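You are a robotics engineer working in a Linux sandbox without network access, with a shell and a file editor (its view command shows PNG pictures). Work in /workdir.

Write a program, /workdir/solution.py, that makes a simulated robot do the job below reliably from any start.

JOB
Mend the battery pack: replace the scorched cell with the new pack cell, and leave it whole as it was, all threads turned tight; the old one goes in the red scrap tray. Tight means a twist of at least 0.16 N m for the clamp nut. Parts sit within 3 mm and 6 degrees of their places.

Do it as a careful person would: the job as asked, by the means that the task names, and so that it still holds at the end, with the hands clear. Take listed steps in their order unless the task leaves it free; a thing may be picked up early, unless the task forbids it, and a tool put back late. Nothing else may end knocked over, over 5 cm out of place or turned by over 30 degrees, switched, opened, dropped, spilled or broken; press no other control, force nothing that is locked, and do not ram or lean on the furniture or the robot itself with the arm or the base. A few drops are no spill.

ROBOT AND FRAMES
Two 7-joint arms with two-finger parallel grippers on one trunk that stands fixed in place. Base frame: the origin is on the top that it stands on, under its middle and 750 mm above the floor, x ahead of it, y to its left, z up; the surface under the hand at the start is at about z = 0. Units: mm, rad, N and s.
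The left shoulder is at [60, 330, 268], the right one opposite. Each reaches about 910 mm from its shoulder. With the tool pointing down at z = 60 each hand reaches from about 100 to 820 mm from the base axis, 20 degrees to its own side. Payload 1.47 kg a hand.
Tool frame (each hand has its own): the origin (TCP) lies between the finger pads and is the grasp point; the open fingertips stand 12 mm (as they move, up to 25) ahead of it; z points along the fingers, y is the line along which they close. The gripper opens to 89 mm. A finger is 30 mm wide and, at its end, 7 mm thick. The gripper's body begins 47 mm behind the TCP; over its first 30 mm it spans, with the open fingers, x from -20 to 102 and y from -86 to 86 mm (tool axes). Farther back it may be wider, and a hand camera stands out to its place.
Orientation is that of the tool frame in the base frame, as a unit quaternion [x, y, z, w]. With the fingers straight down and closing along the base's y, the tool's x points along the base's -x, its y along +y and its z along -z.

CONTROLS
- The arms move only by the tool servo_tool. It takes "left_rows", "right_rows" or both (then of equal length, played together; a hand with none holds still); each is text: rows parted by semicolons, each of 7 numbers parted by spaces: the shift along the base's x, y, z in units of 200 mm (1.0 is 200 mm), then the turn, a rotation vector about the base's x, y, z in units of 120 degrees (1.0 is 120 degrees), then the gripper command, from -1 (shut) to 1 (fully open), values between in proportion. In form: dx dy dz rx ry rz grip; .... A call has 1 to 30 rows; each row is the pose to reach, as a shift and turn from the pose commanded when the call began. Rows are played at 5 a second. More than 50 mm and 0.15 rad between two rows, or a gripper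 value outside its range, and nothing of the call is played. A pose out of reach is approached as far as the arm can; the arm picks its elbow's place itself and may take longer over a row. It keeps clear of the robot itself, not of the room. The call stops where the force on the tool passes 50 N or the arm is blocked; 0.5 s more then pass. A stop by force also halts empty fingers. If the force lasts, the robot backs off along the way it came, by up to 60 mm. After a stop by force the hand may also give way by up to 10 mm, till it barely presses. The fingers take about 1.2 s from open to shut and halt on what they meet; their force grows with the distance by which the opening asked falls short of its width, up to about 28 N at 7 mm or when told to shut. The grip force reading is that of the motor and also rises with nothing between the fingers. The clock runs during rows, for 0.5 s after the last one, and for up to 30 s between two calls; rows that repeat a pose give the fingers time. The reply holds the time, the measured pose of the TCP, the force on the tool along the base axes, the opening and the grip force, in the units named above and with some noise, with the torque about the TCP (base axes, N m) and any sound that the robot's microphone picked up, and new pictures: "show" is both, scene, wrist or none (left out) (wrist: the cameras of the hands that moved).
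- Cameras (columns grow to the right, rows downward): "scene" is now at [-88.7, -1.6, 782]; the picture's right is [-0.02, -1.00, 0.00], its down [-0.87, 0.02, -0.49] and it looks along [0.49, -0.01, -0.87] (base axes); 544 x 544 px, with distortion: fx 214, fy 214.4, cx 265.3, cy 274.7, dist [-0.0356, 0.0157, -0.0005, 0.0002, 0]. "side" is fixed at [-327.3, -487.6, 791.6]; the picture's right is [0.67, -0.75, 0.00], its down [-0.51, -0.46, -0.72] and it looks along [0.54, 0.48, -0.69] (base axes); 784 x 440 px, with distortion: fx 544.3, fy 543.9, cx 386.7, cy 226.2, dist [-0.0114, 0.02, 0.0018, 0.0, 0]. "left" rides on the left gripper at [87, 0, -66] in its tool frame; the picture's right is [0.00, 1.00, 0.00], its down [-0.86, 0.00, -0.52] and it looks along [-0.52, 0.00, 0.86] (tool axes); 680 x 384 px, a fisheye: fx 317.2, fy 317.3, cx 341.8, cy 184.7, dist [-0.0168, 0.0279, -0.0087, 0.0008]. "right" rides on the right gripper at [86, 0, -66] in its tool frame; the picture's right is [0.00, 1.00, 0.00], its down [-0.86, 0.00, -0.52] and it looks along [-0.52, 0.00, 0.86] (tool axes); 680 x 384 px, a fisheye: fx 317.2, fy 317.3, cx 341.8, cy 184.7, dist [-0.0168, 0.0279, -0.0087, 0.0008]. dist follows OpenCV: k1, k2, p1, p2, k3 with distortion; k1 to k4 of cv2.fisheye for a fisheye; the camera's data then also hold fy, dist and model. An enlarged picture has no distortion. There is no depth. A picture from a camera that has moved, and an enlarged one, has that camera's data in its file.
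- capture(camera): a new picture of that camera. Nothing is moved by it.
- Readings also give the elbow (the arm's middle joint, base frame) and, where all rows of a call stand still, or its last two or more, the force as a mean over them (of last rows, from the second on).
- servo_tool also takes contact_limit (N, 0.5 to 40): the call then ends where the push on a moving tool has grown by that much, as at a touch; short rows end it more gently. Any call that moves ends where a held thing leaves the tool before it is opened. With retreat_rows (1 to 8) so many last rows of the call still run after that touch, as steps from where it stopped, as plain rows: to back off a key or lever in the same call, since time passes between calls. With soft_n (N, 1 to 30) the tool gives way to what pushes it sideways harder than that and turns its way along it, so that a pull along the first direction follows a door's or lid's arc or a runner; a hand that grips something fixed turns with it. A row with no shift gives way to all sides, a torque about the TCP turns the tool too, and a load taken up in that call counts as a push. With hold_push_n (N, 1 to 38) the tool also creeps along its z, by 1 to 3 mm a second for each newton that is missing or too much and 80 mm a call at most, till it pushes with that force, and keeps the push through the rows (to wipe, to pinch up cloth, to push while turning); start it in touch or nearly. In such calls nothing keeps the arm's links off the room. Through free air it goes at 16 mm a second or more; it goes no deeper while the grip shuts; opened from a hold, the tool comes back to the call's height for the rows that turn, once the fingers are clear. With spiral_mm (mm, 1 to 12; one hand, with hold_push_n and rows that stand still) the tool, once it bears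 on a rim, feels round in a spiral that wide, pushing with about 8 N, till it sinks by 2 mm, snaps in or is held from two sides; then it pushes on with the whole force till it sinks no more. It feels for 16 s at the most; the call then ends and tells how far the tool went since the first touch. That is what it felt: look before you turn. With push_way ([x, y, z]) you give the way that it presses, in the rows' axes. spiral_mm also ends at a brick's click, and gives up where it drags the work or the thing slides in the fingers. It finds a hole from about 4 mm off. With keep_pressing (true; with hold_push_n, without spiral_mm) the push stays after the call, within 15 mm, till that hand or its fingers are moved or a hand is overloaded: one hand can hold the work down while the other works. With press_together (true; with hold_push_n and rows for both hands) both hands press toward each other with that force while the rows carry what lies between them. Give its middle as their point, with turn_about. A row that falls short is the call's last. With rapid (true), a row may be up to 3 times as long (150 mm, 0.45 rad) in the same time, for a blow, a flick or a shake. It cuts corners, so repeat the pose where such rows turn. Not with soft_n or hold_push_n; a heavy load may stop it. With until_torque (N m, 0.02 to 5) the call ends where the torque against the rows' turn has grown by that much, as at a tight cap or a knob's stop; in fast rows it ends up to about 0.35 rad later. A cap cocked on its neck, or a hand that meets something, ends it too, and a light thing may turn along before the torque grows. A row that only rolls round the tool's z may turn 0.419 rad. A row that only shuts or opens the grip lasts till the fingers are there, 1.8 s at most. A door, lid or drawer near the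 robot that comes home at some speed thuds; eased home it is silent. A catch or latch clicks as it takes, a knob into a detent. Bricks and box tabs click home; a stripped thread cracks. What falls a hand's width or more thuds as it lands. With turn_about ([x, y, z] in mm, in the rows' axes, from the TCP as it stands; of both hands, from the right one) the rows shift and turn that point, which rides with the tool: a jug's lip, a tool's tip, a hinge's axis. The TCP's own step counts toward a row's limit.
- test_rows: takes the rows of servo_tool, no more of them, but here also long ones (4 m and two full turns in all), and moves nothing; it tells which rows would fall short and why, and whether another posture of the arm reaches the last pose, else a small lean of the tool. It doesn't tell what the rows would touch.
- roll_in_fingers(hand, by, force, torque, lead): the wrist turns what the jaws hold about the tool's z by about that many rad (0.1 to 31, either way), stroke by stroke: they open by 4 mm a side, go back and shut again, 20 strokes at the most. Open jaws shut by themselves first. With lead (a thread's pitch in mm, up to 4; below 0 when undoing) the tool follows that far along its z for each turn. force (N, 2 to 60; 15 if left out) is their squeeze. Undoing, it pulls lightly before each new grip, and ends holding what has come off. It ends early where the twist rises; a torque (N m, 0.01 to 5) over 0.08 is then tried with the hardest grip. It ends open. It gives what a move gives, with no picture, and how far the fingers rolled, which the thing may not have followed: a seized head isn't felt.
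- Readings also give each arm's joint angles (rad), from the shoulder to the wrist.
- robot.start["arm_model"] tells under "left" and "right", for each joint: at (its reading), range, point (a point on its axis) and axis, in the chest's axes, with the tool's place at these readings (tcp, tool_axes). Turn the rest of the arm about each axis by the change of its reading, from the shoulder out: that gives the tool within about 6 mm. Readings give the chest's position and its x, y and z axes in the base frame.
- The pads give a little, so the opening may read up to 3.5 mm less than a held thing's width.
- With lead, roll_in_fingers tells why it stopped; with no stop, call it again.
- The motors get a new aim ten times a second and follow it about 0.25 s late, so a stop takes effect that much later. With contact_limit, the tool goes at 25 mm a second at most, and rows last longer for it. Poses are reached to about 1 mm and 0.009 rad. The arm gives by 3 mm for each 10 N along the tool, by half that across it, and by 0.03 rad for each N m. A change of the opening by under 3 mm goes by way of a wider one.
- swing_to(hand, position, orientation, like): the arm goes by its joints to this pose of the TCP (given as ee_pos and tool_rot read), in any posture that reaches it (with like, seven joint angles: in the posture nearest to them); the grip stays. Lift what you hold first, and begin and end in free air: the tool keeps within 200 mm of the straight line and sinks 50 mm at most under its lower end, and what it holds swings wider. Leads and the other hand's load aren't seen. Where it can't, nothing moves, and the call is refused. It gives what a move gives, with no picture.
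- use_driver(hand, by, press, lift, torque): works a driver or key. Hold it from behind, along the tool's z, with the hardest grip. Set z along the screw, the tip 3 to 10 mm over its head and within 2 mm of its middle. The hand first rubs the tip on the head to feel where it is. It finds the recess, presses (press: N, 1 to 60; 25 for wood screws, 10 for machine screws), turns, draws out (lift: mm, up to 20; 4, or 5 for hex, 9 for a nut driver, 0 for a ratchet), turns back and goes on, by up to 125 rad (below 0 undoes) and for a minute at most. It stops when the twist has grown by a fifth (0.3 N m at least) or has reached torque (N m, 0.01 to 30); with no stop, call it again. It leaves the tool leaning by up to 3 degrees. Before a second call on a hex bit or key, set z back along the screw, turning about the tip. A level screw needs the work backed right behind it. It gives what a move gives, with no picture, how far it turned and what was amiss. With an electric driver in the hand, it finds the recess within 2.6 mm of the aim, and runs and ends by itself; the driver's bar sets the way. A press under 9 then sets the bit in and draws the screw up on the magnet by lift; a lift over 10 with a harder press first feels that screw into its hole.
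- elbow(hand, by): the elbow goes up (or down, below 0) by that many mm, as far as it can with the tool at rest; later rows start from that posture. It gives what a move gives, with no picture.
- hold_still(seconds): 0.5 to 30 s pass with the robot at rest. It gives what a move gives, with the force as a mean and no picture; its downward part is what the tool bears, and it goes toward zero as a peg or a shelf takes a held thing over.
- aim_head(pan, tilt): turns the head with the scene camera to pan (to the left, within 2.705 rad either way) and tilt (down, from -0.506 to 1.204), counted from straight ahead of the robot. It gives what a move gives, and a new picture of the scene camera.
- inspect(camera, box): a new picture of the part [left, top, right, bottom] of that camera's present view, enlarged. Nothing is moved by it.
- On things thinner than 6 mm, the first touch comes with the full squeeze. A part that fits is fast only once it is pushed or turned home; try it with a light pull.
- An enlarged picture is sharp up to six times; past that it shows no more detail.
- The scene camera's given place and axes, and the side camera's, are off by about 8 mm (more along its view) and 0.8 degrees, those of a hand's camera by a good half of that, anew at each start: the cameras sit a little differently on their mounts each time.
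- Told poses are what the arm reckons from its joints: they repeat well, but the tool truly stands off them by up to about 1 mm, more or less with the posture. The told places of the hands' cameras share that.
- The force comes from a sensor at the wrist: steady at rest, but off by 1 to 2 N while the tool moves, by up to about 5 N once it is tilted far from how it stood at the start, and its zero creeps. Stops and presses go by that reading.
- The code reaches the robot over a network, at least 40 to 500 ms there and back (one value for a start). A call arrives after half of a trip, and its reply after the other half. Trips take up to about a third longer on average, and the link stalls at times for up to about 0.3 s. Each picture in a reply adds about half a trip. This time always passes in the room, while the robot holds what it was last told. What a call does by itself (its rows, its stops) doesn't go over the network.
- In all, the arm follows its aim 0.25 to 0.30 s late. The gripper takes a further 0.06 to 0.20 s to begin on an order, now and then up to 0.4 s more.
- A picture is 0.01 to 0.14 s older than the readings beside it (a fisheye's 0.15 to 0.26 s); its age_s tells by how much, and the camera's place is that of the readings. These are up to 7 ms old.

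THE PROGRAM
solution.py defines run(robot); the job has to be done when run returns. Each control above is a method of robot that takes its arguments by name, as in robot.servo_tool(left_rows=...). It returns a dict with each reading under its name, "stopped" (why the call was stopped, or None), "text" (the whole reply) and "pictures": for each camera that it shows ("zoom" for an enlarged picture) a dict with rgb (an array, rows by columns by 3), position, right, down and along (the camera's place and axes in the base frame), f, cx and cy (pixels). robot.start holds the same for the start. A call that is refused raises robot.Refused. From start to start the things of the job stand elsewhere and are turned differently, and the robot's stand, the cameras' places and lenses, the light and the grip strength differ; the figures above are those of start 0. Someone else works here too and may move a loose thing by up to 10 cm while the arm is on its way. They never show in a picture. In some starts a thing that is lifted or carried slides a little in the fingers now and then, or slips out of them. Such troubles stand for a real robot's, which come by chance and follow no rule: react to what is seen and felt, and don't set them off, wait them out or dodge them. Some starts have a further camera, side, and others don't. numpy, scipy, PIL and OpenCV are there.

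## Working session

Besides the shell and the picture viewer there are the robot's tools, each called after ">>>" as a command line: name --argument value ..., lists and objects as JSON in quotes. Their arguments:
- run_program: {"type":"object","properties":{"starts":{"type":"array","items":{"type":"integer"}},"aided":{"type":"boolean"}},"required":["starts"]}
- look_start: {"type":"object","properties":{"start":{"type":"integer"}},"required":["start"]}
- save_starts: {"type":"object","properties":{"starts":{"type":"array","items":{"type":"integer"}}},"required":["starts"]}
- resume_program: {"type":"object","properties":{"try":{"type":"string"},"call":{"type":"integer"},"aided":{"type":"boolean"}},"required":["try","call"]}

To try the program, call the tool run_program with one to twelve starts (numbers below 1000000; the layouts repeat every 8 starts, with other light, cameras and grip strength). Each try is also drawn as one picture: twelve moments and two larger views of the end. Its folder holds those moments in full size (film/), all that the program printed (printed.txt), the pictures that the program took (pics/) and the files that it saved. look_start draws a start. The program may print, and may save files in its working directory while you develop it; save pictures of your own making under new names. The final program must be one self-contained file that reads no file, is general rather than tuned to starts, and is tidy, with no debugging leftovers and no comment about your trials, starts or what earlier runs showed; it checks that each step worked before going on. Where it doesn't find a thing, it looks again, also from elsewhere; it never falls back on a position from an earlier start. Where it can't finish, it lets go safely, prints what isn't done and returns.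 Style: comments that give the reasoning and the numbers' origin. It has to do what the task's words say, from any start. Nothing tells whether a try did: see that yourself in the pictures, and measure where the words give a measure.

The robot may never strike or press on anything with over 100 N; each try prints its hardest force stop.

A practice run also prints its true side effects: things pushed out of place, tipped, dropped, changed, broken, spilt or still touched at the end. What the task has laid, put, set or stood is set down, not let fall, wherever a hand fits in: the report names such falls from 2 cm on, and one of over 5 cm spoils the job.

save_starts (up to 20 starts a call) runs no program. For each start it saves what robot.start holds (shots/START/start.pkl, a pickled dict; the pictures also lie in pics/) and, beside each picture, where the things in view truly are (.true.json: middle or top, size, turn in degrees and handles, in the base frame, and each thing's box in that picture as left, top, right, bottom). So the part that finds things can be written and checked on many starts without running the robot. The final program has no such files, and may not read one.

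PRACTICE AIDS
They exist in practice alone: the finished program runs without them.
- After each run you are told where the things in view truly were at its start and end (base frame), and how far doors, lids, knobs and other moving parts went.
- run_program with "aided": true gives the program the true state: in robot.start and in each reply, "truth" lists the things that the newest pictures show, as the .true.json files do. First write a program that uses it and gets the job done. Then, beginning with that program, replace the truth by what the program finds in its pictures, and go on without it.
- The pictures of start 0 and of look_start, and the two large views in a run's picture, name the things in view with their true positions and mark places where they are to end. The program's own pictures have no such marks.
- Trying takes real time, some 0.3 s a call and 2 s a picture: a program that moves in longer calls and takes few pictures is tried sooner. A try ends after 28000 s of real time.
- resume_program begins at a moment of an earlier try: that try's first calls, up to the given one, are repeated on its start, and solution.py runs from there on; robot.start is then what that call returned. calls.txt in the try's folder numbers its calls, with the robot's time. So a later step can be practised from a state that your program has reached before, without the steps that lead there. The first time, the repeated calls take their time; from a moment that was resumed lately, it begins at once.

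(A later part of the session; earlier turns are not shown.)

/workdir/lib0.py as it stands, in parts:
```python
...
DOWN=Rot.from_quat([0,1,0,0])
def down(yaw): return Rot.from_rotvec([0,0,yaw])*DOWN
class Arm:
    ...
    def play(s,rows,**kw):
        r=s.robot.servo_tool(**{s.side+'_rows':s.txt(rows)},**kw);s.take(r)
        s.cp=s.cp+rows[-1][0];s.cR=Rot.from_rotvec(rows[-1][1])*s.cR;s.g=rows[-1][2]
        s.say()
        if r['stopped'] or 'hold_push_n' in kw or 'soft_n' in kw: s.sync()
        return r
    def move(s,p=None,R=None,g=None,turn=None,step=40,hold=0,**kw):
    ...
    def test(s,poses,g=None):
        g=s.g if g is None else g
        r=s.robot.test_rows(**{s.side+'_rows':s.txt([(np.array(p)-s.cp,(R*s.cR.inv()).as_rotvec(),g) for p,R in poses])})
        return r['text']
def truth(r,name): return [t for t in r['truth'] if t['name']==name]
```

```bash
cd /workdir; cat runs/005_start0/printed.txt | cut -c1-230
```

```text
2 1  t 1.0 left p [399.8 199.7 360.3] err [-0.2 -0.3  0.3] rerr [ 0.11 -0.11 -0.  ] f [-0.5  0.  -0.2] tq [-0.01 -0.07  0.  ] w 88.8 gf 0.2 q [ 0.67 -0.39 -0.24  2.04 -0.09  1.49 -2.68] None {}
3 2  t 2.8 left p [329.3 421.2 399.8] err [-0.7  1.2 -0.2] rerr [-0.22  0.06 -0.05] f [-0.3 -0.1  0.2] tq [ 0.04 -0.04  0.01] w 88.8 gf 0.0 q [ 0.4  -0.71 -0.43  2.07 -0.27  1.73 -2.62] None {}
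4 3  t 4.0 right p [ 399.  -200.7  349.6] err [-1.  -0.7 -0.4] rerr [0.11 0.   0.11] f [ 0.  -0.5  0.2] tq [0.06 0.   0.01] w 88.8 gf 0.0 q [ 0.97 -0.45 -0.47  2.07 -0.2   1.48 -2.58] None {}
5 5  t 7.2 right p [199.4 -99.8 349.3] err [-0.6  0.2 -0.7] rerr [-0.03  0.08 -0.16] f [0.2 0.3 0.1] tq [-0.04  0.02  0.  ] w 88.8 gf 0.1 q [ 0.69 -0.73  0.21  2.29  0.14  1.57 -0.72] None {}
6 9  t 11.6 right p [133.1 -21.2 200.1] err [ 0.1 -0.2  0.1] rerr [-0.06  0.02 -0.16] f [-0.3  0.   0.4] tq [ 0.01 -0.04  0.01] w 35.6 gf 0.0 q [ 0.13 -0.99  0.98  2.52  0.78  1.4   1.69] None {}
7 11  t 13.8 right p [132.6 -21.4 134.9] err [-0.4 -0.4 -0.1] rerr [ 0.1   0.06 -0.06] f [0.07 0.15 0.03] tq [-0.01  0.01  0.  ] w 35.6 gf 0.0 q [ 0.12 -0.96  1.15  2.63  0.92  1.23  1.66] None {}
8 15  t 15.9 right p [132.7 -21.4 135. ] err [-0.3 -0.4  0. ] rerr [ 0.1   0.06 -0.16] f [0.38 0.31 0.31] tq [-0.05 -0.08  0.02] w 25.7 gf 27.4 q [ 0.12 -0.96  1.15  2.63  0.92  1.23  1.66] None {}
9 19  t 17.1 right p [132.8 -21.3 134.9] err [-0.2 -0.3 -0.1] rerr [ 0.15  0.17 -0.3 ] f [0.94 0.37 0.15] tq [-0.1   0.03  0.  ] w 25.7 gf 27.7 q [ 0.13 -0.94  1.15  2.63  0.91  1.21  1.57] None {}
10 22  t 18.3 right p [132.9 -21.3 134.9] err [-0.1 -0.3 -0.1] rerr [ 0.09  0.08 -0.29] f [-0.2  -0.14  0.24] tq [ 0.08  0.03 -0.05] w 25.7 gf 28.0 q [ 0.14 -0.92  1.14  2.64  0.89  1.19  1.48] None {}
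11 25  t 19.4 right p [132.9 -21.2 134.9] err [-0.1 -0.2 -0.1] rerr [ 0.08  0.08 -0.16] f [0.84 0.42 0.43] tq [-0.05 -0.03  0.02] w 25.7 gf 27.4 q [ 0.15 -0.9   1.13  2.64  0.87  1.17  1.39] None {}
12 28  t 20.7 right p [133.  -21.2 134.9] err [ 0.  -0.2 -0.1] rerr [ 0.07  0.09 -0.06] f [ 0.09 -0.01  0.36] tq [ 0.04 -0.04 -0.04] w 25.7 gf 28.1 q [ 0.17 -0.88  1.12  2.64  0.86  1.16  1.31] None {}
13 32  t 21.9 right p [133.  -21.1 134.9] err [ 0.  -0.1 -0.1] rerr [ 0.03 -0.01 -0.02] f [-0.14  0.54  0.29] tq [-0.04  0.05 -0.03] w 25.7 gf 27.9 q [ 0.17 -0.87  1.12  2.64  0.85  1.15  1.21] None {}
14 35  t 23.1 right p [133.1 -21.1 134.9] err [ 0.1 -0.1 -0.1] rerr [ 0.16  0.08 -0.19] f [ 0.11 -0.14  0.44] tq [ 0.07  0.06 -0.04] w 25.7 gf 28.1 q [ 0.19 -0.85  1.11  2.65  0.83  1.13  1.13] None {}
15 37  t 24.3 right p [133.  -21.1 134.9] err [ 0.  -0.1 -0.1] rerr [ 0.16  0.08 -0.19] f [-0.2  -0.05  0.03] tq [ 0.01 -0.04  0.01] w 35.6 gf 0.0 q [ 0.19 -0.85  1.11  2.65  0.83  1.13  1.13] None {}
16 38  t 25.9 right p [132.9 -21.4 134.3] err [-0.1 -0.4 -0.7] rerr [-0.02 -0.14 -0.32] f [-0.1  0.   0.2] tq [0.01 0.   0.01] w 35.6 gf 0.1 q [ 0.11 -0.96  1.16  2.63  0.92  1.23  1.66] None {}
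17 55  t 30.3 right p [133.2 -23.  134.6] err [ 0.2  -2.   -1.15] rerr [0.11 0.15 0.22] f [-0.11 -3.36  0.23] tq [ 0.01  0.01 -0.02] w 25.1 gf 28.0 q [ 0.93 -0.42  0.41  2.71  0.23  0.84 -2.52] None {}
    battery pack base [126.0, 41.0, 59.0] -83.0 0 [0.0, 118.0]
    clamp nut [118.0, 105.0, 114.0] -83.0 0 [107.0, 122.0]
    clamp nut [135.0, -22.0, 115.0] -138.0 0 [108.0, 123.0]
18 59  t 33.9 right p [132.8 -21.6 135.1] err [-0.2  -0.6  -0.65] rerr [-0.06  0.02 -0.26] f [0.  0.1 0. ] tq [-0.03 -0.01  0.01] w 36.5 gf 0.0 q [ 0.11 -0.97  1.16  2.63  0.92  1.23  1.66] None {}
19 77  t 38.3 right p [132.9 -21.9 135.6] err [-0.1 -0.9 -0.9] rerr [ 0.28 -0.04 -0.25] f [-0.35 -0.25 -1.9 ] tq [ 0.   -0.06  0.03] w 25.1 gf 28.0 q [ 0.93 -0.43  0.41  2.71  0.23  0.84 -2.5 ] None {}
    battery pack base [125.0, 41.0, 59.0] -83.0 0 [0.0, 118.0]
    clamp nut [118.0, 105.0, 114.0] -83.0 0 [107.0, 122.0]
    clamp nut [133.0, -22.0, 116.0] 132.0 0 [108.0, 123.0]
20 81  t 42.0 right p [133.  -21.6 136. ] err [ 0.  -0.6 -0.5] rerr [-0.11 -0.08 -0.16] f [0.1 0.3 0. ] tq [-0.05  0.01  0.01] w 35.9 gf 0.0 q [ 0.12 -0.96  1.15  2.63  0.91  1.23  1.66] None {}
21 99  t 46.4 right p [133.1 -22.  136.4] err [ 0.1  -1.   -0.85] rerr [ 0.17 -0.07  0.22] f [ 1.18 -3.3  -0.6 ] tq [ 0.02 -0.01 -0.02] w 25.1 gf 27.8 q [ 0.95 -0.42  0.39  2.71  0.21  0.84 -2.5 ] None {}
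    battery pack base [126.0, 42.0, 59.0] -83.0 0 [0.0, 118.0]
    clamp nut [118.0, 105.0, 114.0] -83.0 0 [107.0, 122.0]
    clamp nut [133.0, -22.0, 117.0] 43.0 0 [109.0, 124.0]
22 103  t 50.0 right p [132.2 -21.2 136.9] err [-0.8  -0.2  -0.35] rerr [-0.17 -0.18 -0.57] f [-0.2 -0.1 -0.2] tq [ 0.01 -0.03  0.  ] w 35.9 gf 0.1 q [ 0.12 -0.96  1.15  2.63  0.91  1.23  1.67] None {}
23 113  t 54.2 right p [133.4 -21.7 137.4] err [ 0.4 -0.7 -0.6] rerr [ 0.06 -0.1   0.33] f [ 2.06 -1.8   0.42] tq [-0.01  0.01  0.  ] w 25.1 gf 27.7 q [ 0.94 -0.42  0.41  2.7   0.22  0.85 -2.51] None {}
    battery pack base [126.0, 41.0, 59.0] -83.0 0 [0.0, 118.0]
    clamp nut [118.0, 105.0, 114.0] -83.0 0 [107.0, 122.0]
    clamp nut [133.0, -22.0, 117.0] -46.0 0 [110.0, 125.0]
24 116  t 55.6 right p [132.6 -21.7 138.1] err [-0.4 -0.7 -0.9] rerr [-0.08 -0.02  0.11] f [ 0.49 -1.24 -3.25] tq [-0.02  0.06  0.03] w 25.1 gf 27.6 q [ 0.94 -0.42  0.41  2.7   0.22  0.85 -2.5 ] None {}
25 118  t 56.6 right p [132.7 -22.1 137.7] err [-0.3 -1.1 -0.3] rerr [0.03 0.01 0.11] f [ 0.  -3.  -2.2] tq [0.01 0.05 0.02] w 25.1 gf 27.3 q [ 0.94 -0.43  0.41  2.7   0.22  0.85 -2.5 ] None {}
26 122  t 60.4 right p [132.8 -21.3 137.7] err [-0.2 -0.3 -0.3] rerr [-0.11 -0.08 -0.16] f [-0.1  0.2  0.3] tq [-0.03 -0.02  0.01] w 36.5 gf 0.2 q [ 0.12 -0.96  1.15  2.63  0.91  1.24  1.66] None {}
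27 131  t 64.8 right p [133.1 -22.2 138. ] err [ 0.1  -1.2  -0.75] rerr [0.03 0.01 0.44] f [-0.29 -3.24 -0.17] tq [-0.01  0.    0.  ] w 25.1 gf 27.8 q [ 0.94 -0.43  0.4   2.7   0.22  0.85 -2.51] None {}
    battery pack base [125.0, 41.0, 59.0] -83.0 0 [0.0, 118.0]
    clamp nut [118.0, 105.0, 114.0] -83.0 0 [107.0, 122.0]
    clamp nut [133.0, -22.0, 118.0] -136.0 0 [111.0, 126.0]
28 133  t 66.3 right p [133.1 -21.7 138.5] err [ 0.1  -0.7  -1.25] rerr [-0.08 -0.02  0.11] f [-0.03 -1.41 -1.98] tq [-0.14 -0.03  0.04] w 25.1 gf 28.3 q [ 0.94 -0.42  0.41  2.7   0.22  0.85 -2.5 ] None {}
29 135  t 67.3 right p [133.1 -22.  138.2] err [ 0.1  -1.   -0.55] rerr [0.03 0.01 0.11] f [ 0.2 -1.1 -2.4] tq [-0.09  0.   -0.01] w 25.1 gf 27.9 q [ 0.94 -0.43  0.4   2.7   0.22  0.85 -2.5 ] None {}
30 138  t 71.0 right p [132.5 -21.6 138.4] err [-0.5  -0.6  -0.35] rerr [ 0.1   0.06 -0.06] f [0.  0.4 0. ] tq [-0.05  0.01  0.  ] w 35.9 gf 0.1 q [ 0.12 -0.96  1.14  2.63  0.91  1.23  1.66] None {}
31 147  t 75.4 right p [133.3 -22.  138.7] err [ 0.3 -1.  -0.8] rerr [0.03 0.01 0.22] f [-0.47 -3.21 -0.38] tq [-0.07 -0.11 -0.01] w 25.1 gf 28.1 q [ 0.96 -0.42  0.38  2.7   0.21  0.85 -2.5 ] None {}
    battery pack base [126.0, 41.0, 59.0] -83.0 0 [0.0, 118.0]
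    clamp nut [118.0, 105.0, 114.0] -83.0 0 [107.0, 122.0]
    clamp nut [133.0, -22.0, 119.0] 134.0 0 [111.0, 126.0]
32 150  t 76.8 right p [133.2 -21.6 139.1] err [ 0.2 -0.6 -1.4] rerr [-0.19 -0.05 -0.03] f [-0.34 -1.73 -3.17] tq [-0.14 -0.15  0.  ] w 25.1 gf 28.1 q [ 0.96 -0.42  0.38  2.7   0.2   0.85 -2.49] None {}
33 152  t 77.8 right p [133.3 -21.9 138.9] err [ 0.3 -0.9 -0.6] rerr [ 0.03  0.01 -0.14] f [-0.1 -1.2 -3.5] tq [-0.09 -0.08  0.01] w 25.1 gf 27.6 q [ 0.96 -0.43  0.38  2.7   0.21  0.85 -2.49] None {}
34 155  t 81.2 right p [133.3 -22.  139.6] err [ 0.3 -1.   0.1] rerr [-0.    0.11 -0.32] f [-0.3 -0.5 -0.2] tq [ 0.07 -0.05  0.01] w 35.9 gf 0.1 q [ 0.12 -0.96  1.14  2.62  0.91  1.24  1.66] None {}
35 164  t 85.4 right p [133.2 -22.3 139.9] err [ 0.2  -1.3  -0.35] rerr [-0.08 -0.02  0.33] f [ 1.08 -3.71  2.94] tq [0.   0.   0.01] w 25.1 gf 28.3 q [ 0.97 -0.43  0.38  2.7   0.2   0.85 -2.5 ] None {}
    battery pack base [126.0, 41.0, 59.0] -83.0 0 [0.0, 118.0]
    clamp nut [118.0, 105.0, 114.0] -83.0 0 [107.0, 122.0]
    clamp nut [133.0, -22.0, 120.0] 45.0 0 [112.0, 127.0]
36 166  t 86.9 right p [133.2 -22.2 139.9] err [ 0.2  -1.2  -1.35] rerr [-0.27 -0.19  0.11] f [ 0.04 -2.48 -1.21] tq [-0.09 -0.06  0.02] w 25.1 gf 27.4 q [ 0.96 -0.42  0.38  2.69  0.2   0.86 -2.49] None {}
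37 168  t 87.9 right p [133.2 -22.2 139.9] err [ 0.2  -1.2  -0.35] rerr [-0.27 -0.19  0.11] f [ 2.3 -4.2  0.6] tq [-0.15 -0.1   0.03] w 25.1 gf 27.8 q [ 0.96 -0.42  0.38  2.69  0.2   0.86 -2.49] None {}
38 171  t 91.8 right p [132.7 -21.5 140.1] err [-0.3  -0.5  -0.15] rerr [-0.06  0.02 -0.26] f [-0.1  0.1  0.1] tq [-0.02  0.    0.02] w 36.5 gf 0.1 q [ 0.14 -0.94  1.13  2.63  0.89  1.22  1.68] None {}
39 180  t 96.2 right p [133.2 -21.7 141.2] err [ 0.2 -0.7  0.2] rerr [ 0.17 -0.07 -0.03] f [-0.48 -0.75  0.  ] tq [ 0.01 -0.07  0.01] w 25.1 gf 27.7 q [ 0.97 -0.43  0.37  2.7   0.2   0.85 -2.49] None {}
    battery pack base [125.0, 41.0, 59.0] -83.0 0 [0.0, 118.0]
    clamp nut [118.0, 105.0, 114.0] -83.0 0 [107.0, 122.0]
    clamp nut [133.0, -22.0, 121.0] -45.0 0 [113.0, 128.0]
40 183  t 97.7 right p [133.3 -21.7 141.8] err [ 0.3 -0.7 -0.2] rerr [ 0.14  0.04 -0.03] f [-0.24 -0.11 -0.01] tq [ 0.   -0.03  0.01] w 25.1 gf 28.2 q [ 0.97 -0.43  0.37  2.7   0.2   0.86 -2.49] None {}
41 186  t 99.1 right p [133.1 -21.6 143.9] err [ 0.1 -0.6 -0.1] rerr [ 0.14  0.04 -0.03] f [-0.22  0.15 -0.28] tq [-0.02 -0.03  0.01] w 25.1 gf 27.8 q [ 0.97 -0.43  0.37  2.69  0.2   0.87 -2.49] None {}
    battery pack base [125.0, 41.0, 59.0] -83.0 0 [0.0, 118.0]
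    clamp nut [118.0, 105.0, 114.0] -83.0 0 [107.0, 122.0]
    clamp nut [133.0, -22.0, 124.0] -45.0 0 [116.0, 131.0]
42 189  t 101.7 right p [133.2 -21.5 169.3] err [ 0.2 -0.5  0.3] rerr [ 0.14  0.04 -0.03] f [-0.06 -0.06 -0.25] tq [-0.01  0.    0.  ] w 25.1 gf 28.1 q [ 0.98 -0.48  0.35  2.65  0.2   0.96 -2.49] None {}
    battery pack base [125.0, 41.0, 59.0] -83.0 0 [0.0, 118.0]
    clamp nut [118.0, 105.0, 114.0] -83.0 0 [107.0, 122.0]
    clamp nut [133.0, -22.0, 149.0] -45.0 0 [141.0, 157.0]
43 193  t 105.3 right p [132.7 -21.6 169.7] err [-0.3 -0.6  0.7] rerr [-0.28 -0.02 -0.05] f [-0.3  0.2 -0.2] tq [-0.02 -0.04  0.01] w 25.1 gf 28.0 q [ 0.59 -0.6   0.71  2.63  0.44  1.03 -0.69] None {}
```

```bash
cd /workdir; tail -3 runs/005_start0/calls.txt; cat >> lib0.py <<'E'
def brief(r,*names):
    for t in r['truth']:
        if t['name'] in names: print('   ',t['name'],t['centre'],t['yaw'],t['tilt'],t['foot_top_z'])
Z=np.array([0,0,1.]);rad=np.radians
def yawof(R): 
    y=(R*DOWN.inv()).as_rotvec()[2]
    return y-2*np.pi if y>1.2 else y
def goto(A,p,yaw,**kw):
    t=yaw-yawof(A.cR)
    if abs(t)>3: A.move((A.cp+p)/2,turn=t/2)
    return A.move(p,down(yaw),**kw)
E
cat > e.py <<'E'
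def run(robot):
    R=Arm(robot,'right')
    Y=rad(-83)
    goto(R,[70,-100,180],Y);R.move([70,-100,40]);r=R.move([70,-100,20],contact_limit=3,step=2);print(r['text'])
    R.move(g=40);R.move([70,-100,180],show='wrist')
    goto(R,[118,105,180],rad(-230),g=36)
    R.move([118,105,135],hold=1,step=15)
    S=rad(270)
    for k in range(9):
        if k: R.play([(0*Z,0*Z,34)]+[(Z*0,-Z*S*i/12,34) for i in range(1,13)])
        r=R.play([(0*Z,0*Z,0)]+[(Z*0.75*i/12,Z*S*i/12,0) for i in list(range(1,13))+[12,12]])
    r=R.move(R.cp+Z*30.0,step=4,contact_limit=3,show='wrist');brief(r,'clamp nut','battery pack base')
    goto(R,[120,-100,180],rad(-180));R.move([25,-100,180]);R.move([25,-100,40]);r=R.move([25,-100,20],contact_limit=3,step=2)
    R.move(g=40);R.move([25,-100,180],show='wrist');R.move([120,-100,180])
    for name,w,tip,bot,x,y in [('pack lid',40,98,97,185,-170),('protection board',34,90,89,130,-170),('pressure pad',26,82,81,80,-195),('copper bus bar',18,76,75,30,170)]:
        r=goto(R,[125,41,190],Y,g=w+12,hold=2,show='wrist')
        robot.inspect(camera='right',box=[190,0,490,260])
        c=truth(r,name)[0]['centre']
        R.move([c[0],c[1],tip+24.5],step=10,hold=2,show='wrist')
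        R.move(g=0,hold=2)
        R.move(R.cp+Z*3,hold=3,step=2)
        r=R.move([c[0],c[1],160],step=5,hold=2,show='wrist',contact_limit=6);brief(r,name,'battery pack base')
        robot.inspect(camera='right',box=[190,0,490,384])
        robot.inspect(camera='side',box=[280,170,410,300])
        if y>0: R.move([125,y,170])
        R.move([x,y,170],down(rad(-90)));R.move([x,y,40]);r=R.move([x,y,15],contact_limit=3,step=2)
        R.move(g=w+10);r=R.move([x,y,90],hold=2,show='wrist');brief(r,name)
        R.move([x,y,180])
        if y>0: R.move([125,y,180])
    r=goto(R,[125,41,190],Y,g=28,hold=2,show='wrist')
    robot.inspect(camera='right',box=[190,0,490,260])
    c=truth(r,'scorched cell')[0]['centre']
    R.move([c[0],c[1],65.5+25],step=10,hold=2,show='wrist')
    R.move(g=0,hold=2)
    for i in range(3): R.move(R.cp+Z*1,hold=3,step=2)
    r=R.move([c[0],c[1],180],step=5,hold=2,show='wrist',contact_limit=4);brief(r,'scorched cell','cell spacer','battery pack base')
    robot.inspect(camera='right',box=[190,0,490,384])
    robot.inspect(camera='side',box=[280,170,410,300])
    robot.inspect(camera='scene',box=[190,280,350,400])
    print('\n'*3+' '*2000)
E
cat lib0.py e.py > solution.py
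```

```text
41 101.7 s servo_tool
42 105.3 s servo_tool
43 105.4 s inspect
```

>>> resume_program --try "005_start0" --call 42 --aided true

```text
start 0: the program ran to its end; ended at 308 s after 102 calls; force stops 0; side effects: none; picture: runs/006_start0/film.png
truly, at the start (base frame, mm): battery pack base middle [125.0, 43.0, 59.0], turned -83.0 degrees; pack cell middle [121.0, 81.0, 42.0], turned -83.0 degrees; pack cell middle [124.0, 56.0, 42.0], turned -83.0 degrees; pack cell middle [221.0, 313.0, 37.0], turned -66.0 degrees; pack cell middle [130.0, 4.0, 42.0], turned -83.0 degrees; cell spacer middle [125.0, 43.0, 60.0], turned -83.0 degrees; copper bus bar middle [125.0, 43.0, 78.0], turned -83.0 degrees; pressure pad middle [125.0, 43.0, 85.0], turned -83.0 degrees; protection board middle [125.0, 43.0, 94.0], turned -83.0 degrees; pack lid middle [125.0, 43.0, 102.0], turned -83.0 degrees; clamp nut middle [118.0, 106.0, 114.0], turned -83.0 degrees; clamp nut middle [133.0, -21.0, 114.0], turned -83.0 degrees; scorched cell middle [127.0, 30.0, 42.0], turned -83.0 degrees; red scrap tray top [200.0, -357.0, 4.0], turned -75.0 degrees; dust blower middle [328.0, 335.0, 56.0], turned -85.0 degrees; leaflet middle [319.0, 2.0, 133.0], turned -90.0 degrees
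truly, at the end (base frame, mm): battery pack base middle [126.0, 41.0, 59.0], turned -83.0 degrees; pack cell middle [122.0, 80.0, 43.0], turned -84.0 degrees; pack cell middle [124.0, 54.0, 43.0], turned -84.0 degrees; pack cell middle [221.0, 313.0, 37.0], turned -66.0 degrees; pack cell middle [130.0, 3.0, 43.0], turned -84.0 degrees; cell spacer middle [126.0, 41.0, 60.0], turned -83.0 degrees; copper bus bar middle [126.0, 41.0, 78.0], turned -83.0 degrees; pressure pad middle [126.0, 41.0, 85.0], turned -83.0 degrees; protection board middle [126.0, 41.0, 95.0], turned -83.0 degrees; pack lid middle [182.0, -167.0, 5.0], turned -94.0 degrees; clamp nut middle [26.0, -101.0, 8.0], turned -51.0 degrees; clamp nut middle [70.0, -98.0, 8.0], turned -158.0 degrees; scorched cell middle [127.0, 29.0, 43.0], turned -84.0 degrees; red scrap tray top [200.0, -357.0, 4.0], turned -75.0 degrees; dust blower middle [328.0, 335.0, 56.0], turned -85.0 degrees; leaflet middle [547.0, 445.0, 133.0], turned -90.0 degrees
f [-0.29  0.17 -0.04] tq [-0.03 -0.03  0.01] w 0.0 gf 22.8 q [-0.75  0.56  2.37  1.98 -0.38  1.59 -0.03] None {}
100 399  t 307.5 right p [151.5  29.1 454.7] err [ 24.5   0.1 274.7] rerr [0.08 0.09 1.92] f [-0.2   0.23 -0.02] tq [-0.05  0.01  0.01] w 0.0 gf 22.5 q [-0.72  0.45  2.38  1.66 -0.31  1.81 -0.09] None {}
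    battery pack base [126.0, 41.0, 59.0] -83.0 0 [0.0, 118.0]
    cell spacer [126.0, 41.0, 60.0] -83.0 0 [56.0, 64.0]
    scorched cell [127.0, 29.0, 43.0] -84.0 0 [10.0, 75.0]
```

```bash
cd /workdir; d=$(ls -d runs/* | tail -1); echo $d; cat $d/printed.txt | sed 's/rerr \[[^]]*\]//; s/ q \[[^]]*\]//; s/  */ /g; s/None {}//; s/right //' | cut -c1-230; ls $d/pics/*.png | xargs -n1 basename | tr '\n' ' '
```

```text
runs/006_start0
2 157 t 106.5 p [ 70. -99.7 179.3] err [ 0. 0.3 -0.7] f [-0.1 0.2 -0.1] tq [-0.03 -0.01 0.01] w 25.1 gf 27.4 
3 159 t 108.3 p [ 70.1 -100.2 39.2] err [ 0.1 -0.2 -0.8] f [-0.2 -0.1 -0.2] tq [ 0. -0.04 0.02] w 25.1 gf 28.0 
4 161 t 110.5 p [ 69.9 -99.3 27.8] err [-0.1 0.7 7.8] f [-0.3 -0.5 3.1] tq [-0.06 -0.1 0. ] w 25.1 gf 28.0 stopped in row 8 (right hand): the force on the tool changed by as much as was asked; the commanded pose now lies on the ro
time: 110.5
left_ee_pos: [330.0, 419.9, 400.2]
left_tool_rot: [-0.246, 0.969, 0.001, -0.001]
left_force: [-0.2, -0.1, -0.1]
left_torque: [0.0, -0.04, 0.0]
left_gripper_width: 88.8
left_grasp_force: 0.0
left_joint angles: [0.4, -0.707, -0.424, 2.077, -0.274, 1.723, -2.616]
left_elbow: [-72.9, 409.9, 522.0]
right_ee_pos: [69.9, -99.3, 27.8]
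right_tool_rot: [0.663, 0.748, 0.001, -0.001]
right_force: [-0.3, -0.5, 3.1]
right_torque: [-0.06, -0.1, 0.0]
right_gripper_width: 25.1
right_grasp_force: 28.0
right_joint angles: [1.049, -0.386, 0.677, 3.065, 0.581, 0.443, -0.538]
right_elbow: [-5.0, -375.9, 555.0]
joints allow a turn about the tool's z of: [0.0, -0.175]
chest position: [-0.0, 0.0, 267.8]
chest axes: [[1.0, 0.0, 0.0], [0.0, 1.0, 0.0], [0.0, 0.0, 1.0]]
head pan, tilt: [-0.023, 1.054]
stopped in row 8 (hand): the force on the tool changed by as much as was asked; the commanded pose now lies on the row's line, as far along as the tool got
5 162 t 111.7 p [ 69.9 -99.3 27.8] err [0. 0. 0.] f [-0.32 0.2 0.01] tq [-0.04 -0.03 0. ] w 40.5 gf 0.0 
6 165 t 113.1 p [ 70.9 -100.6 180.4] err [ 0.9 -0.6 0.4] f [-0.5 0.2 0.1] tq [-0.03 -0.07 0.01] w 40.5 gf 0.1 
7 167 t 117.6 p [118.9 105.2 179.5] err [ 0.9 0.2 -0.5] f [-0.1 0.3 -0.2] tq [-0.03 -0.02 0.02] w 36.5 gf 0.0 
8 168 t 119.0 p [118.4 104.5 134.9] err [ 0.4 -0.5 -0.1] f [-0.3 0.4 -0.1] tq [-0.06 -0.05 0.01] w 36.5 gf 0.1 
9 179 t 123.2 p [118.2 104.2 135.1] err [ 0.2 -0.8 -0.65] f [-0.6 -2.39 1.19] tq [-0.02 -0.04 -0.02] w 25.9 gf 27.7 
10 184 t 127.0 p [118.8 104.8 136.4] err [ 0.8 -0.2 0.65] f [-0.3 0.1 -0.1] tq [-0.02 -0.04 0.01] w 33.5 gf 0.1 
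11 198 t 131.8 p [118.6 104.4 135.9] err [ 0.6 -0.6 -0.6] f [-0.6 1.47 -0.13] tq [ 0. -0.02 0.03] w 25.9 gf 28.1 
12 201 t 136.0 p [118.7 104.7 136.8] err [ 0.7 -0.3 0.3] f [-0.5 0.1 -0.2] tq [ 0. -0.08 0.01] w 33.5 gf 0.1 
13 213 t 140.0 p [118.3 104.3 137.1] err [ 0.3 -0.7 -0.15] f [-0.41 -0.07 0.28] tq [-0.05 -0.08 0.04] w 25.7 gf 28.1 
14 216 t 143.4 p [118.5 105.4 137.5] err [0.5 0.4 0.25] f [-0.2 0.1 -0.2] tq [-0.01 -0.05 0.01] w 33.5 gf 0.0 
15 226 t 147.6 p [118.8 105. 137.6] err [ 0.8 0. -0.4] f [-0.05 0.43 -0.15] tq [ 0.01 -0.03 0.03] w 25.7 gf 28.1 
16 229 t 151.0 p [118.3 104.7 138.2] err [ 0.3 -0.3 0.2] f [-0.2 0.3 0.1] tq [-0.04 -0.03 0.02] w 33.5 gf 0.1 
17 238 t 155.2 p [118.4 104.7 138.7] err [ 0.4 -0.3 -0.05] f [-0.26 0.46 0.11] tq [-0.02 -0.06 0.04] w 25.7 gf 27.4 
18 241 t 158.7 p [118.6 104.6 139. ] err [ 0.6 -0.4 0.25] f [-0.1 0.4 -0.1] tq [-0.03 -0.03 0.01] w 33.5 gf 0.0 
19 250 t 162.9 p [118.2 104.4 139.5] err [ 0.2 -0.6 0. ] f [-2.56 0.46 0.55] tq [-0.11 0. 0.03] w 25.7 gf 27.8 
20 253 t 166.3 p [118.2 104.7 139.6] err [ 0.2 -0.3 0.1] f [-0.5 0.3 0. ] tq [-0.04 -0.07 0. ] w 33.5 gf 0.1 
21 261 t 170.4 p [118.4 104.9 140.1] err [ 0.4 -0.1 -0.15] f [-0.47 -0.03 0.29] tq [-0.03 -0.1 0.04] w 25.7 gf 27.6 
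22 263 t 174.0 p [118.7 104.5 140.6] err [ 0.7 -0.5 0.35] f [-0.1 0.2 -0.2] tq [-0.03 -0.02 0.02] w 33.5 gf 0.1 
23 272 t 178.0 p [117.9 104.4 141. ] err [-0.1 -0.6 0. ] f [-1.3 -0.02 -0.02] tq [-0.07 -0.12 0.04] w 25.7 gf 28.2 
24 274 t 181.4 p [117.9 104.6 140.9] err [-0.1 -0.4 -0.1] f [-0.6 0.2 -0.3] tq [-0.01 -0.08 0.01] w 33.5 gf 0.0 
25 282 t 185.4 p [118.7 104.6 141.7] err [ 0.7 -0.4 -0.05] f [-0.56 0.07 -0.18] tq [ 0. -0.06 0.01] w 25.7 gf 27.5 
26 286 t 187.6 p [118.9 104.2 172.1] err [ 0.9 -0.8 0.35] f [-0.5 0.3 -0.1] tq [-0.03 -0.07 0.01] w 25.7 gf 28.2 
 battery pack base [126.0, 41.0, 59.0] -83.0 0 [0.0, 118.0]
 clamp nut [119.0, 105.0, 151.0] -177.0 0 [144.0, 159.0]
 clamp nut [70.0, -98.0, 8.0] -158.0 0 [0.0, 15.0]
27 290 t 191.0 p [119.6 2.3 176.5] err [ 0.6 -0.2 0.62] f [-0.3 0.2 -0.2] tq [-0.02 -0.04 0.02] w 25.7 gf 27.3 
28 293 t 194.6 p [ 120.3 -100.6 180.3] err [ 0.3 -0.6 0.3] f [-0.6 -0.2 -0.4] tq [ 0.03 -0.07 0. ] w 25.7 gf 28.1 
29 294 t 195.8 p [ 25.3 -100.4 179.6] err [ 0.3 -0.4 -0.4] f [-0.4 0. -0.3] tq [ 0.03 -0.05 0.02] w 25.7 gf 28.1 
30 296 t 197.2 p [ 25.4 -99.9 40.4] err [0.4 0.1 0.4] f [ 0.1 -0.3 -0.2] tq [0.04 0.01 0.02] w 25.7 gf 27.6 
31 298 t 199.4 p [ 25.6 -100.5 28. ] err [ 0.6 -0.5 8. ] f [-0.3 0.3 0.2] tq [-0.03 -0.05 0.01] w 25.7 gf 27.7 stopped in row 8 (right hand): the force on the tool changed by as much as was asked; the commanded pose now lies on th
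32 299 t 200.6 p [ 25.6 -100.5 28. ] err [0. 0. 0.] f [-0.25 0.2 -0.03] tq [-0.02 -0.03 0.01] w 39.7 gf 0.2 
33 302 t 202.2 p [ 25.2 -100.1 179.4] err [ 0.2 -0.1 -0.6] f [ 0.1 0.1 -0.3] tq [-0.01 0.02 0. ] w 39.7 gf 0.0 
34 303 t 203.4 p [ 120.3 -100.2 179.4] err [ 0.3 -0.2 -0.6] f [-0.7 0.3 0. ] tq [-0.05 -0.1 0.01] w 39.7 gf 0.1 
35 306 t 207.1 p [125. 41.4 190.1] err [0. 0.4 0.1] f [-0.32 0.47 -0.23] tq [-0.02 -0.02 0.01] w 51.6 gf 0.1 
37 309 t 209.6 p [125.3 41. 122.4] err [-0.7 0. -0.1] f [-0.09 0.32 -0.36] tq [ 0. -0.02 0.02] w 51.6 gf 0.0 
38 312 t 211.2 p [126.1 41.1 122.7] err [0.1 0.1 0.2] f [-0.31 0.2 -0.05] tq [-0.05 -0.02 0. ] w 40.0 gf 27.2 
39 314 t 212.8 p [125.9 41. 125.5] err [-0.1 0. 0. ] f [-0.26 0.05 -0.7 ] tq [ 0.01 -0.02 0.01] w 40.0 gf 26.8 
40 317 t 215.2 p [126.1 40.9 160. ] err [ 0.1 -0.1 0. ] f [-0.01 0.17 -0.65] tq [-0.02 -0.02 0.02] w 40.0 gf 26.8 
 battery pack base [126.0, 41.0, 59.0] -83.0 0 [0.0, 118.0]
 pack lid [126.0, 41.0, 139.0] -83.0 0 [134.0, 144.0]
43 321 t 218.1 p [ 185.6 -168.7 170.9] err [0.6 1.3 0.9] f [-0.2 0.3 -0.6] tq [-0.04 -0.03 0.02] w 40.0 gf 27.3 
44 324 t 220.4 p [ 185.4 -168.6 49.9] err [0.4 1.4 9.9] f [-0.4 0.1 -0.4] tq [ 0. -0.05 0.02] w 40.0 gf 26.8 
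45 325 t 222.0 p [ 185.2 -168.7 44.1] err [ 0.2 1.3 29.1] f [ 0. 0.3 -0.4] tq [-0.05 0. 0.01] w 40.0 gf 27.2 
46 326 t 224.0 p [ 185.4 -169.8 43.9] err [ 0.4 0.2 28.9] f [-0.05 0.43 0.01] tq [-0.04 -0.01 0.01] w 49.7 gf 0.0 
47 328 t 225.4 p [ 184.9 -169.7 118.8] err [-0.1 0.3 28.8] f [-0.56 -0.49 0.63] tq [-0.03 -0.01 0.02] w 49.7 gf 0.1 
 pack lid [182.0, -167.0, 5.0] -94.0 0 [0.0, 10.0]
48 329 t 226.6 p [ 184.9 -169.8 208.4] err [-0.1 0.2 28.4] f [-0.2 0.4 0. ] tq [-0.06 -0.03 0.01] w 49.7 gf 0.1 
49 331 t 228.8 p [124.3 41.4 218. ] err [-0.7 0.4 28. ] f [-0.35 1.05 -0.13] tq [-0.05 -0.01 0.02] w 45.6 gf 0.1 
51 334 t 231.6 p [125.8 40.6 143.3] err [-0.2 -0.4 28.8] f [ 0.03 0.44 -0.21] tq [-0.06 0. 0.02] w 45.6 gf 0.0 
52 336 t 233.4 p [125.8 40.6 143.3] err [-0.2 -0.4 28.8] f [-0.02 0.41 -0.13] tq [-0.05 0.01 0.02] w 0.0 gf 21.8 
53 337 t 235.0 p [126. 41.1 145.9] err [ 0. 0.1 28.4] f [-0.19 -0.04 -0.08] tq [-0.01 -0.05 0.02] w 0.0 gf 22.0 
54 339 t 237.8 p [126.2 41.6 188.5] err [ 0.2 0.6 28.5] f [-0.14 0.2 -0.28] tq [-0.03 -0.01 0.01] w 0.0 gf 21.7 
 battery pack base [126.0, 41.0, 59.0] -83.0 0 [0.0, 118.0]
 protection board [126.0, 41.0, 95.0] -83.0 0 [89.0, 100.0]
57 342 t 239.9 p [ 130.1 -169.3 197.8] err [ 0.1 0.7 27.8] f [0. 0.6 0. ] tq [-0.06 0.01 0.01] w 0.0 gf 21.4 
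58 343 t 241.1 p [ 130.6 -169.8 121.4] err [ 0.6 0.2 81.4] f [-0.1 0.3 -0.1] tq [-0.03 -0.02 0.02] w 0.0 gf 21.6 
59 344 t 243.7 p [ 129.7 -170. 104.9] err [-0.3 0. 89.9] f [ 0.2 0.3 -0.2] tq [-0.04 0.03 0.02] w 0.0 gf 21.6 
60 345 t 245.1 p [ 129.7 -170. 105. ] err [-0.3 0. 90. ] f [ 0.05 0.23 -0.19] tq [-0.02 0.01 0.02] w 43.2 gf 0.1 
61 347 t 246.5 p [ 129.3 -169.7 180.5] err [-0.7 0.3 90.5] f [-0.28 -0.09 0.51] tq [-0.07 0. 0.01] w 43.2 gf 0.1 
 protection board [126.0, 41.0, 95.0] -83.0 0 [89.0, 100.0]
62 348 t 247.8 p [ 130. -170.4 270.6] err [ 0. -0.4 90.6] f [0. 0.4 0. ] tq [-0.04 0. 0. ] w 43.2 gf 0.0 
63 350 t 250.0 p [124.8 41.5 279.9] err [-0.2 0.5 89.9] f [-0.11 0.69 -0.12] tq [0.05 0.01 0.02] w 38.3 gf 0.1 
65 353 t 252.9 p [125.9 40.7 197.2] err [-0.1 -0.3 90.7] f [-0.12 0.25 -0.09] tq [-0.01 -0.03 0.02] w 38.3 gf 0.2 
66 354 t 254.9 p [125.9 40.7 197.2] err [-0.1 -0.3 90.7] f [-0.11 0.1 -0.04] tq [0.01 0. 0.01] w 0.0 gf 20.0 
67 355 t 256.6 p [125.7 40.6 199.2] err [-0.3 -0.4 89.7] f [-0.23 0.15 -0.08] tq [-0.03 -0.03 0.01] w 0.0 gf 19.6 
68 358 t 259.8 p [126. 41.2 250.2] err [ 0. 0.2 90.2] f [-0.01 0.24 -0.28] tq [-0.05 0. 0.02] w 0.0 gf 20.2 
 battery pack base [126.0, 41.0, 59.0] -83.0 0 [0.0, 118.0]
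 pressure pad [126.0, 41.0, 85.0] -83.0 0 [81.0, 89.0]
71 361 t 262.0 p [ 80. -194.9 260.5] err [ 0. 0.1 90.5] f [-0.2 0.4 0.2] tq [-0.06 -0.03 0.01] w 0.0 gf 20.0 
72 362 t 263.4 p [ 80. -194.8 140.9] err [ 0. 0.2 100.9] f [ 0.1 0.1 -0.1] tq [-0.01 0.01 0.01] w 0.0 gf 20.0 
73 364 t 265.3 p [ 79.5 -195.1 135.3] err [ -0.5 -0.1 120.3] f [-0.1 0. 0.1] tq [ 0.01 -0.01 0.01] w 0.0 gf 19.5 
74 364 t 266.7 p [ 79.5 -195.1 135.3] err [ -0.5 -0.1 120.3] f [ 0.08 -0.01 0.23] tq [0.01 0.02 0.02] w 35.9 gf 0.2 
75 366 t 268.1 p [ 79.3 -194.7 210.6] err [ -0.7 0.3 120.6] f [-0.14 0.07 0.47] tq [-0.02 -0.03 0.02] w 35.9 gf 0.1 
 pressure pad [126.0, 41.0, 85.0] -83.0 0 [81.0, 89.0]
76 367 t 269.4 p [ 79.8 -194.4 300.3] err [ -0.2 0.6 120.3] f [-0.1 0.4 -0.1] tq [-0.05 -0.01 0.01] w 35.9 gf 0.0 
77 369 t 271.8 p [125.2 40.9 310.3] err [ 0.2 -0.1 120.3] f [0.07 0.83 0. ] tq [-0.02 0.01 0.01] w 29.7 gf 0.1 
79 372 t 274.7 p [125.7 40.9 220.5] err [ -0.3 -0.1 120. ] f [-0.07 0.4 -0.12] tq [-0.04 -0.01 0.01] w 29.7 gf 0.1 
80 374 t 276.6 p [125.6 40.9 220.6] err [ -0.4 -0.1 120.1] f [-0.07 0.31 -0.09] tq [-0.04 0. 0.02] w 0.0 gf 22.2 
81 374 t 278.1 p [125.5 40.8 223.6] err [ -0.5 -0.2 120.1] f [-0.12 0.12 -0.11] tq [-0.02 -0.03 0. ] w 0.0 gf 22.6 
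82 377 t 281.5 p [125.8 41. 279.9] err [ -0.2 0. 119.9] f [-0.04 0.21 -0.14] tq [-0.02 -0.01 0.01] w 0.0 gf 22.8 
 battery pack base [126.0, 41.0, 59.0] -83.0 0 [0.0, 118.0]
 copper bus bar [126.0, 41.0, 78.0] -83.0 0 [75.0, 81.0]
85 380 t 283.2 p [124.7 170.2 290.5] err [ -0.3 0.2 120.5] f [ 0.2 0.4 -0.1] tq [-0.05 0.02 0.02] w 0.0 gf 22.9 
86 381 t 284.4 p [ 54.6 170. 290.1] err [ 24.6 0. 120.1] f [-0.1 0.3 -0.2] tq [-0.04 -0.02 0.02] w 0.0 gf 23.5 
87 381 t 285.2 p [ 54.7 170.1 290.3] err [ 24.7 0.1 250.3] f [-0.2 0.2 0. ] tq [-0.02 -0.03 0.02] w 0.0 gf 22.9 
88 382 t 286.4 p [ 54.7 170. 289.1] err [ 24.7 0. 274.1] f [-0.3 0.3 0.2] tq [-0.03 -0.04 0.02] w 0.0 gf 23.1 
89 383 t 287.6 p [ 54.7 169.9 289.1] err [ 24.7 -0.1 274.1] f [-0.21 0.3 0.19] tq [ 0. -0.03 0.02] w 28.1 gf 0.1 
90 385 t 289.0 p [ 55. 170.3 364.6] err [ 25. 0.3 274.6] f [-0.22 -0.2 0.53] tq [-0.04 -0.01 0.01] w 28.1 gf 0.0 
 copper bus bar [126.0, 41.0, 78.0] -83.0 0 [75.0, 81.0]
91 386 t 290.3 p [ 53.8 170.5 454.4] err [ 23.8 0.5 274.4] f [-0.5 -0.1 -0.3] tq [ 0.03 -0.06 0.01] w 28.1 gf 0.0 
92 386 t 291.5 p [149.2 169.9 454.2] err [ 24.2 -0.1 274.2] f [-0.2 0.4 -0.3] tq [-0.05 -0.03 0.01] w 28.1 gf 0.1 
93 388 t 293.3 p [150.2 41. 464.6] err [ 25.2 0. 274.6] f [ 0.11 -0.53 -0.1 ] tq [-0.06 0. 0.01] w 28.1 gf 0.0 
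95 392 t 296.6 p [151.8 29.4 364.6] err [ 24.8 0.4 274.1] f [-0.36 0.31 -0.1 ] tq [-0.05 -0.06 0.02] w 28.1 gf 0.1 
96 393 t 298.5 p [151.7 29.4 364.6] err [ 24.7 0.4 274.1] f [-0.38 0.25 -0.2 ] tq [-0.04 -0.05 0.01] w 0.0 gf 22.9 
97 394 t 299.9 p [151.6 29.3 365.8] err [ 24.6 0.3 274.3] f [-0.19 0.06 -0.08] tq [ 0. -0.04 0. ] w 0.0 gf 22.1 
98 394 t 301.3 p [151.8 29.1 366.8] err [ 24.8 0.1 274.3] f [-0.26 0.15 -0.06] tq [-0.02 -0.03 0.01] w 0.0 gf 23.0 
99 395 t 302.9 p [151.8 29.1 367.9] err [ 24.8 0.1 274.4] f [-0.29 0.17 -0.04] tq [-0.03 -0.03 0.01] w 0.0 gf 22.8 
100 399 t 307.5 p [151.5 29.1 454.7] err [ 24.5 0.1 274.7] f [-0.2 0.23 -0.02] tq [-0.05 0.01 0.01] w 0.0 gf 22.5 
 battery pack base [126.0, 41.0, 59.0] -83.0 0 [0.0, 118.0]
 cell spacer [126.0, 41.0, 60.0] -83.0 0 [56.0, 64.0]
 scorched cell [127.0, 29.0, 43.0] -84.0 0 [10.0, 75.0]



 
064_right.png 092_right.png 100_right.png 102_right.png 104_zoom.png 105_right.png 108_right.png 109_zoom.png 110_zoom.png 116_right.png 118_right.png 119_zoom.png 120_right.png 124_right.png 125_zoom.png 126_zoom.png 132_right.png 134_right.png 135_zoom.png 136_right.png 139_right.png 141_zoom.png 142_zoom.png 147_right.png 149_right.png 150_zoom.png 151_right.png 155_right.png 156_zoom.png 157_zoom.png 163_right.png 167_right.png 168_zoom.png 169_right.png 174_right.png 176_zoom.png 177_zoom.png 178_zoom.png 
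```

```bash
cd /workdir; cat > e.py <<'E'
def code(t):
    if 'every row' in t: return '.'
    for k,c in (('body','B'),('other arm','O'),('joint','J'),('stretched','S')):
        if k in t: return c
    print(t); return '?'
def run(robot):
    R=Arm(robot,'right');L=Arm(robot,'left')
    R.move([380,-330,400]);R.move([260,-560,400],turn=-1.2)
    L.move([400,230,360]);L.move([200,100,350],turn=1.57);L.move([130,30,200],show='both')
    for yaw in (90,0,180):
        print('yaw',yaw)
        for x in range(220,-61,-40):
            print('%4d'%x,''.join(code(L.test([([max(x,130),y,170],down(rad(yaw))),([x,y,170],down(rad(yaw))),([x,y,26],down(rad(yaw)))],50)) for y in range(180,-400,-40)))
    print('tray')
    for x,y in [(183,-311),(189,-347),(200,-357),(225,-331),(223,-371),(170,-330),(230,-390)]:
        print(x,y,[code(L.test([([170,-150,180],down(rad(yaw))),([x,-200,120],down(rad(yaw))),([x,y,120],down(rad(yaw))),([x,y,83],down(rad(yaw)))],28)) for yaw in (45,90,135,180,225)])
    print('cell: rows tilt; cols yaw -30..270')
    for x,y in [(170,326),(201,337),(221,313)]:
      print(x,y)
      for tilt in (-45,-30,-15,0,15,30,45):
        s=''
        for yaw in range(-30,271,30):
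            Rr=down(rad(yaw))*Rot.from_rotvec([0,rad(tilt),0])
            s+=code(L.test([([230,200,260],down(rad((yaw+90)/2))),([270,y,200],Rr),([x+20,y,140],Rr),([x,y,110],Rr),([x,y,75],Rr)],36))
        print('%4d'%tilt,s)
    print('\n'*3+' '*2000)
E
cat lib0.py e.py > solution.py; cat > pr.sh <<'E'
d=${1:-$(ls -d runs/* | tail -1)}; echo $d; cat $d/printed.txt | sed 's/rerr \[[^]]*\]//; s/ q \[[^]]*\]//; s/  */ /g; s/None {}//; s/right p//; s/left p//' | cut -c1-200
E
```

```text
(no output)
```

>>> run_program --starts '[1]'

```text
start 1: the program ran to its end; ended at 53 s after 631 calls; force stops 0; side effects: none; picture: runs/007_start1/film.png
truly, at the start (base frame, mm): battery pack base middle [131.0, 45.0, 59.0], turned -83.0 degrees; pack cell middle [126.0, 83.0, 42.0], turned -83.0 degrees; pack cell middle [129.0, 58.0, 42.0], turned -83.0 degrees; pack cell middle [170.0, 326.0, 37.0], turned -86.0 degrees; pack cell middle [136.0, 6.0, 42.0], turned -83.0 degrees; cell spacer middle [131.0, 45.0, 60.0], turned -83.0 degrees; copper bus bar middle [131.0, 45.0, 78.0], turned -83.0 degrees; pressure pad middle [131.0, 45.0, 85.0], turned -83.0 degrees; protection board middle [131.0, 45.0, 94.0], turned -83.0 degrees; pack lid middle [131.0, 45.0, 102.0], turned -83.0 degrees; clamp nut middle [123.0, 108.0, 114.0], turned -83.0 degrees; clamp nut middle [139.0, -19.0, 114.0], turned -83.0 degrees; scorched cell middle [132.0, 32.0, 42.0], turned -83.0 degrees; red scrap tray top [189.0, -347.0, 4.0], turned -124.0 degrees; leaflet middle [318.0, 15.0, 133.0], turned -90.0 degrees; dust blower middle [328.0, 335.0, 56.0], turned -85.0 degrees
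truly, at the end (base frame, mm): battery pack base middle [131.0, 45.0, 59.0], turned -83.0 degrees; pack cell middle [170.0, 326.0, 37.0], turned -86.0 degrees; cell spacer middle [131.0, 45.0, 60.0], turned -83.0 degrees; protection board middle [131.0, 45.0, 94.0], turned -83.0 degrees; pack lid middle [131.0, 45.0, 102.0], turned -83.0 degrees; clamp nut middle [123.0, 108.0, 114.0], turned -83.0 degrees; clamp nut middle [139.0, -19.0, 114.0], turned -83.0 degrees; red scrap tray top [189.0, -347.0, 4.0], turned -124.0 degrees; leaflet middle [318.0, 15.0, 133.0], turned -90.0 degrees; output flange middle [28.0, -185.0, 25.0], turned -102.0 degrees; spares tray middle [170.0, 326.0, 6.0], turned -86.0 degrees; pink microfibre cloth middle [317.0, -593.0, 14.0], its own corners [[324.0, -518.0, 1.0], [383.0, -539.0, 4.0], [377.0, -699.0, 1.0], [287.0, -634.0, 14.0]], 29% lying open; dust blower middle [328.0, 335.0, 56.0], turned -85.0 degrees; yellow microfibre cloth middle [108.0, -586.0, 16.0], its own corners [[87.0, -523.0, 1.0], [46.0, -568.0, 1.0], [41.0, -703.0, 1.0], [202.0, -593.0, 1.0]], 38% lying open; scrap tray middle [189.0, -347.0, 13.0], turned -124.0 degrees; folded t-shirt middle [540.0, 98.0, 31.0], turned 1.0 degrees
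'.', '.']
170 -330 ['O', 'O', 'O', 'O', 'O']
230 -390 ['O', 'S', 'S', 'S', 'S']
cell: rows tilt; cols yaw -30..270
170 326
 -45 JJBBBBB.BBB
 -30 BJJBBBB.BBB
 -15 JBBBBBB.BBB
   0 BBBBBBBBBBB
  15 BBBBBBJBJBB
  30 BBBBBBJJJBB
  45 B.BBBBJJBBB
201 337
 -45 BJJBB.....B
 -30 BJJBB.....B
 -15 JBBJB.....B
   0 BBBJBJJJJJB
  15 .B..BBJJJJB
  30 ....BBJJJBB
  45 ....BBJJJBB
221 313
 -45 BJJB.......
 -30 JJJB.......
 -15 JBJJ.......
   0 BB.........
  15 .....JJJJJ.
  30 .....JJJJB.
  45 .....JJJJB.
```

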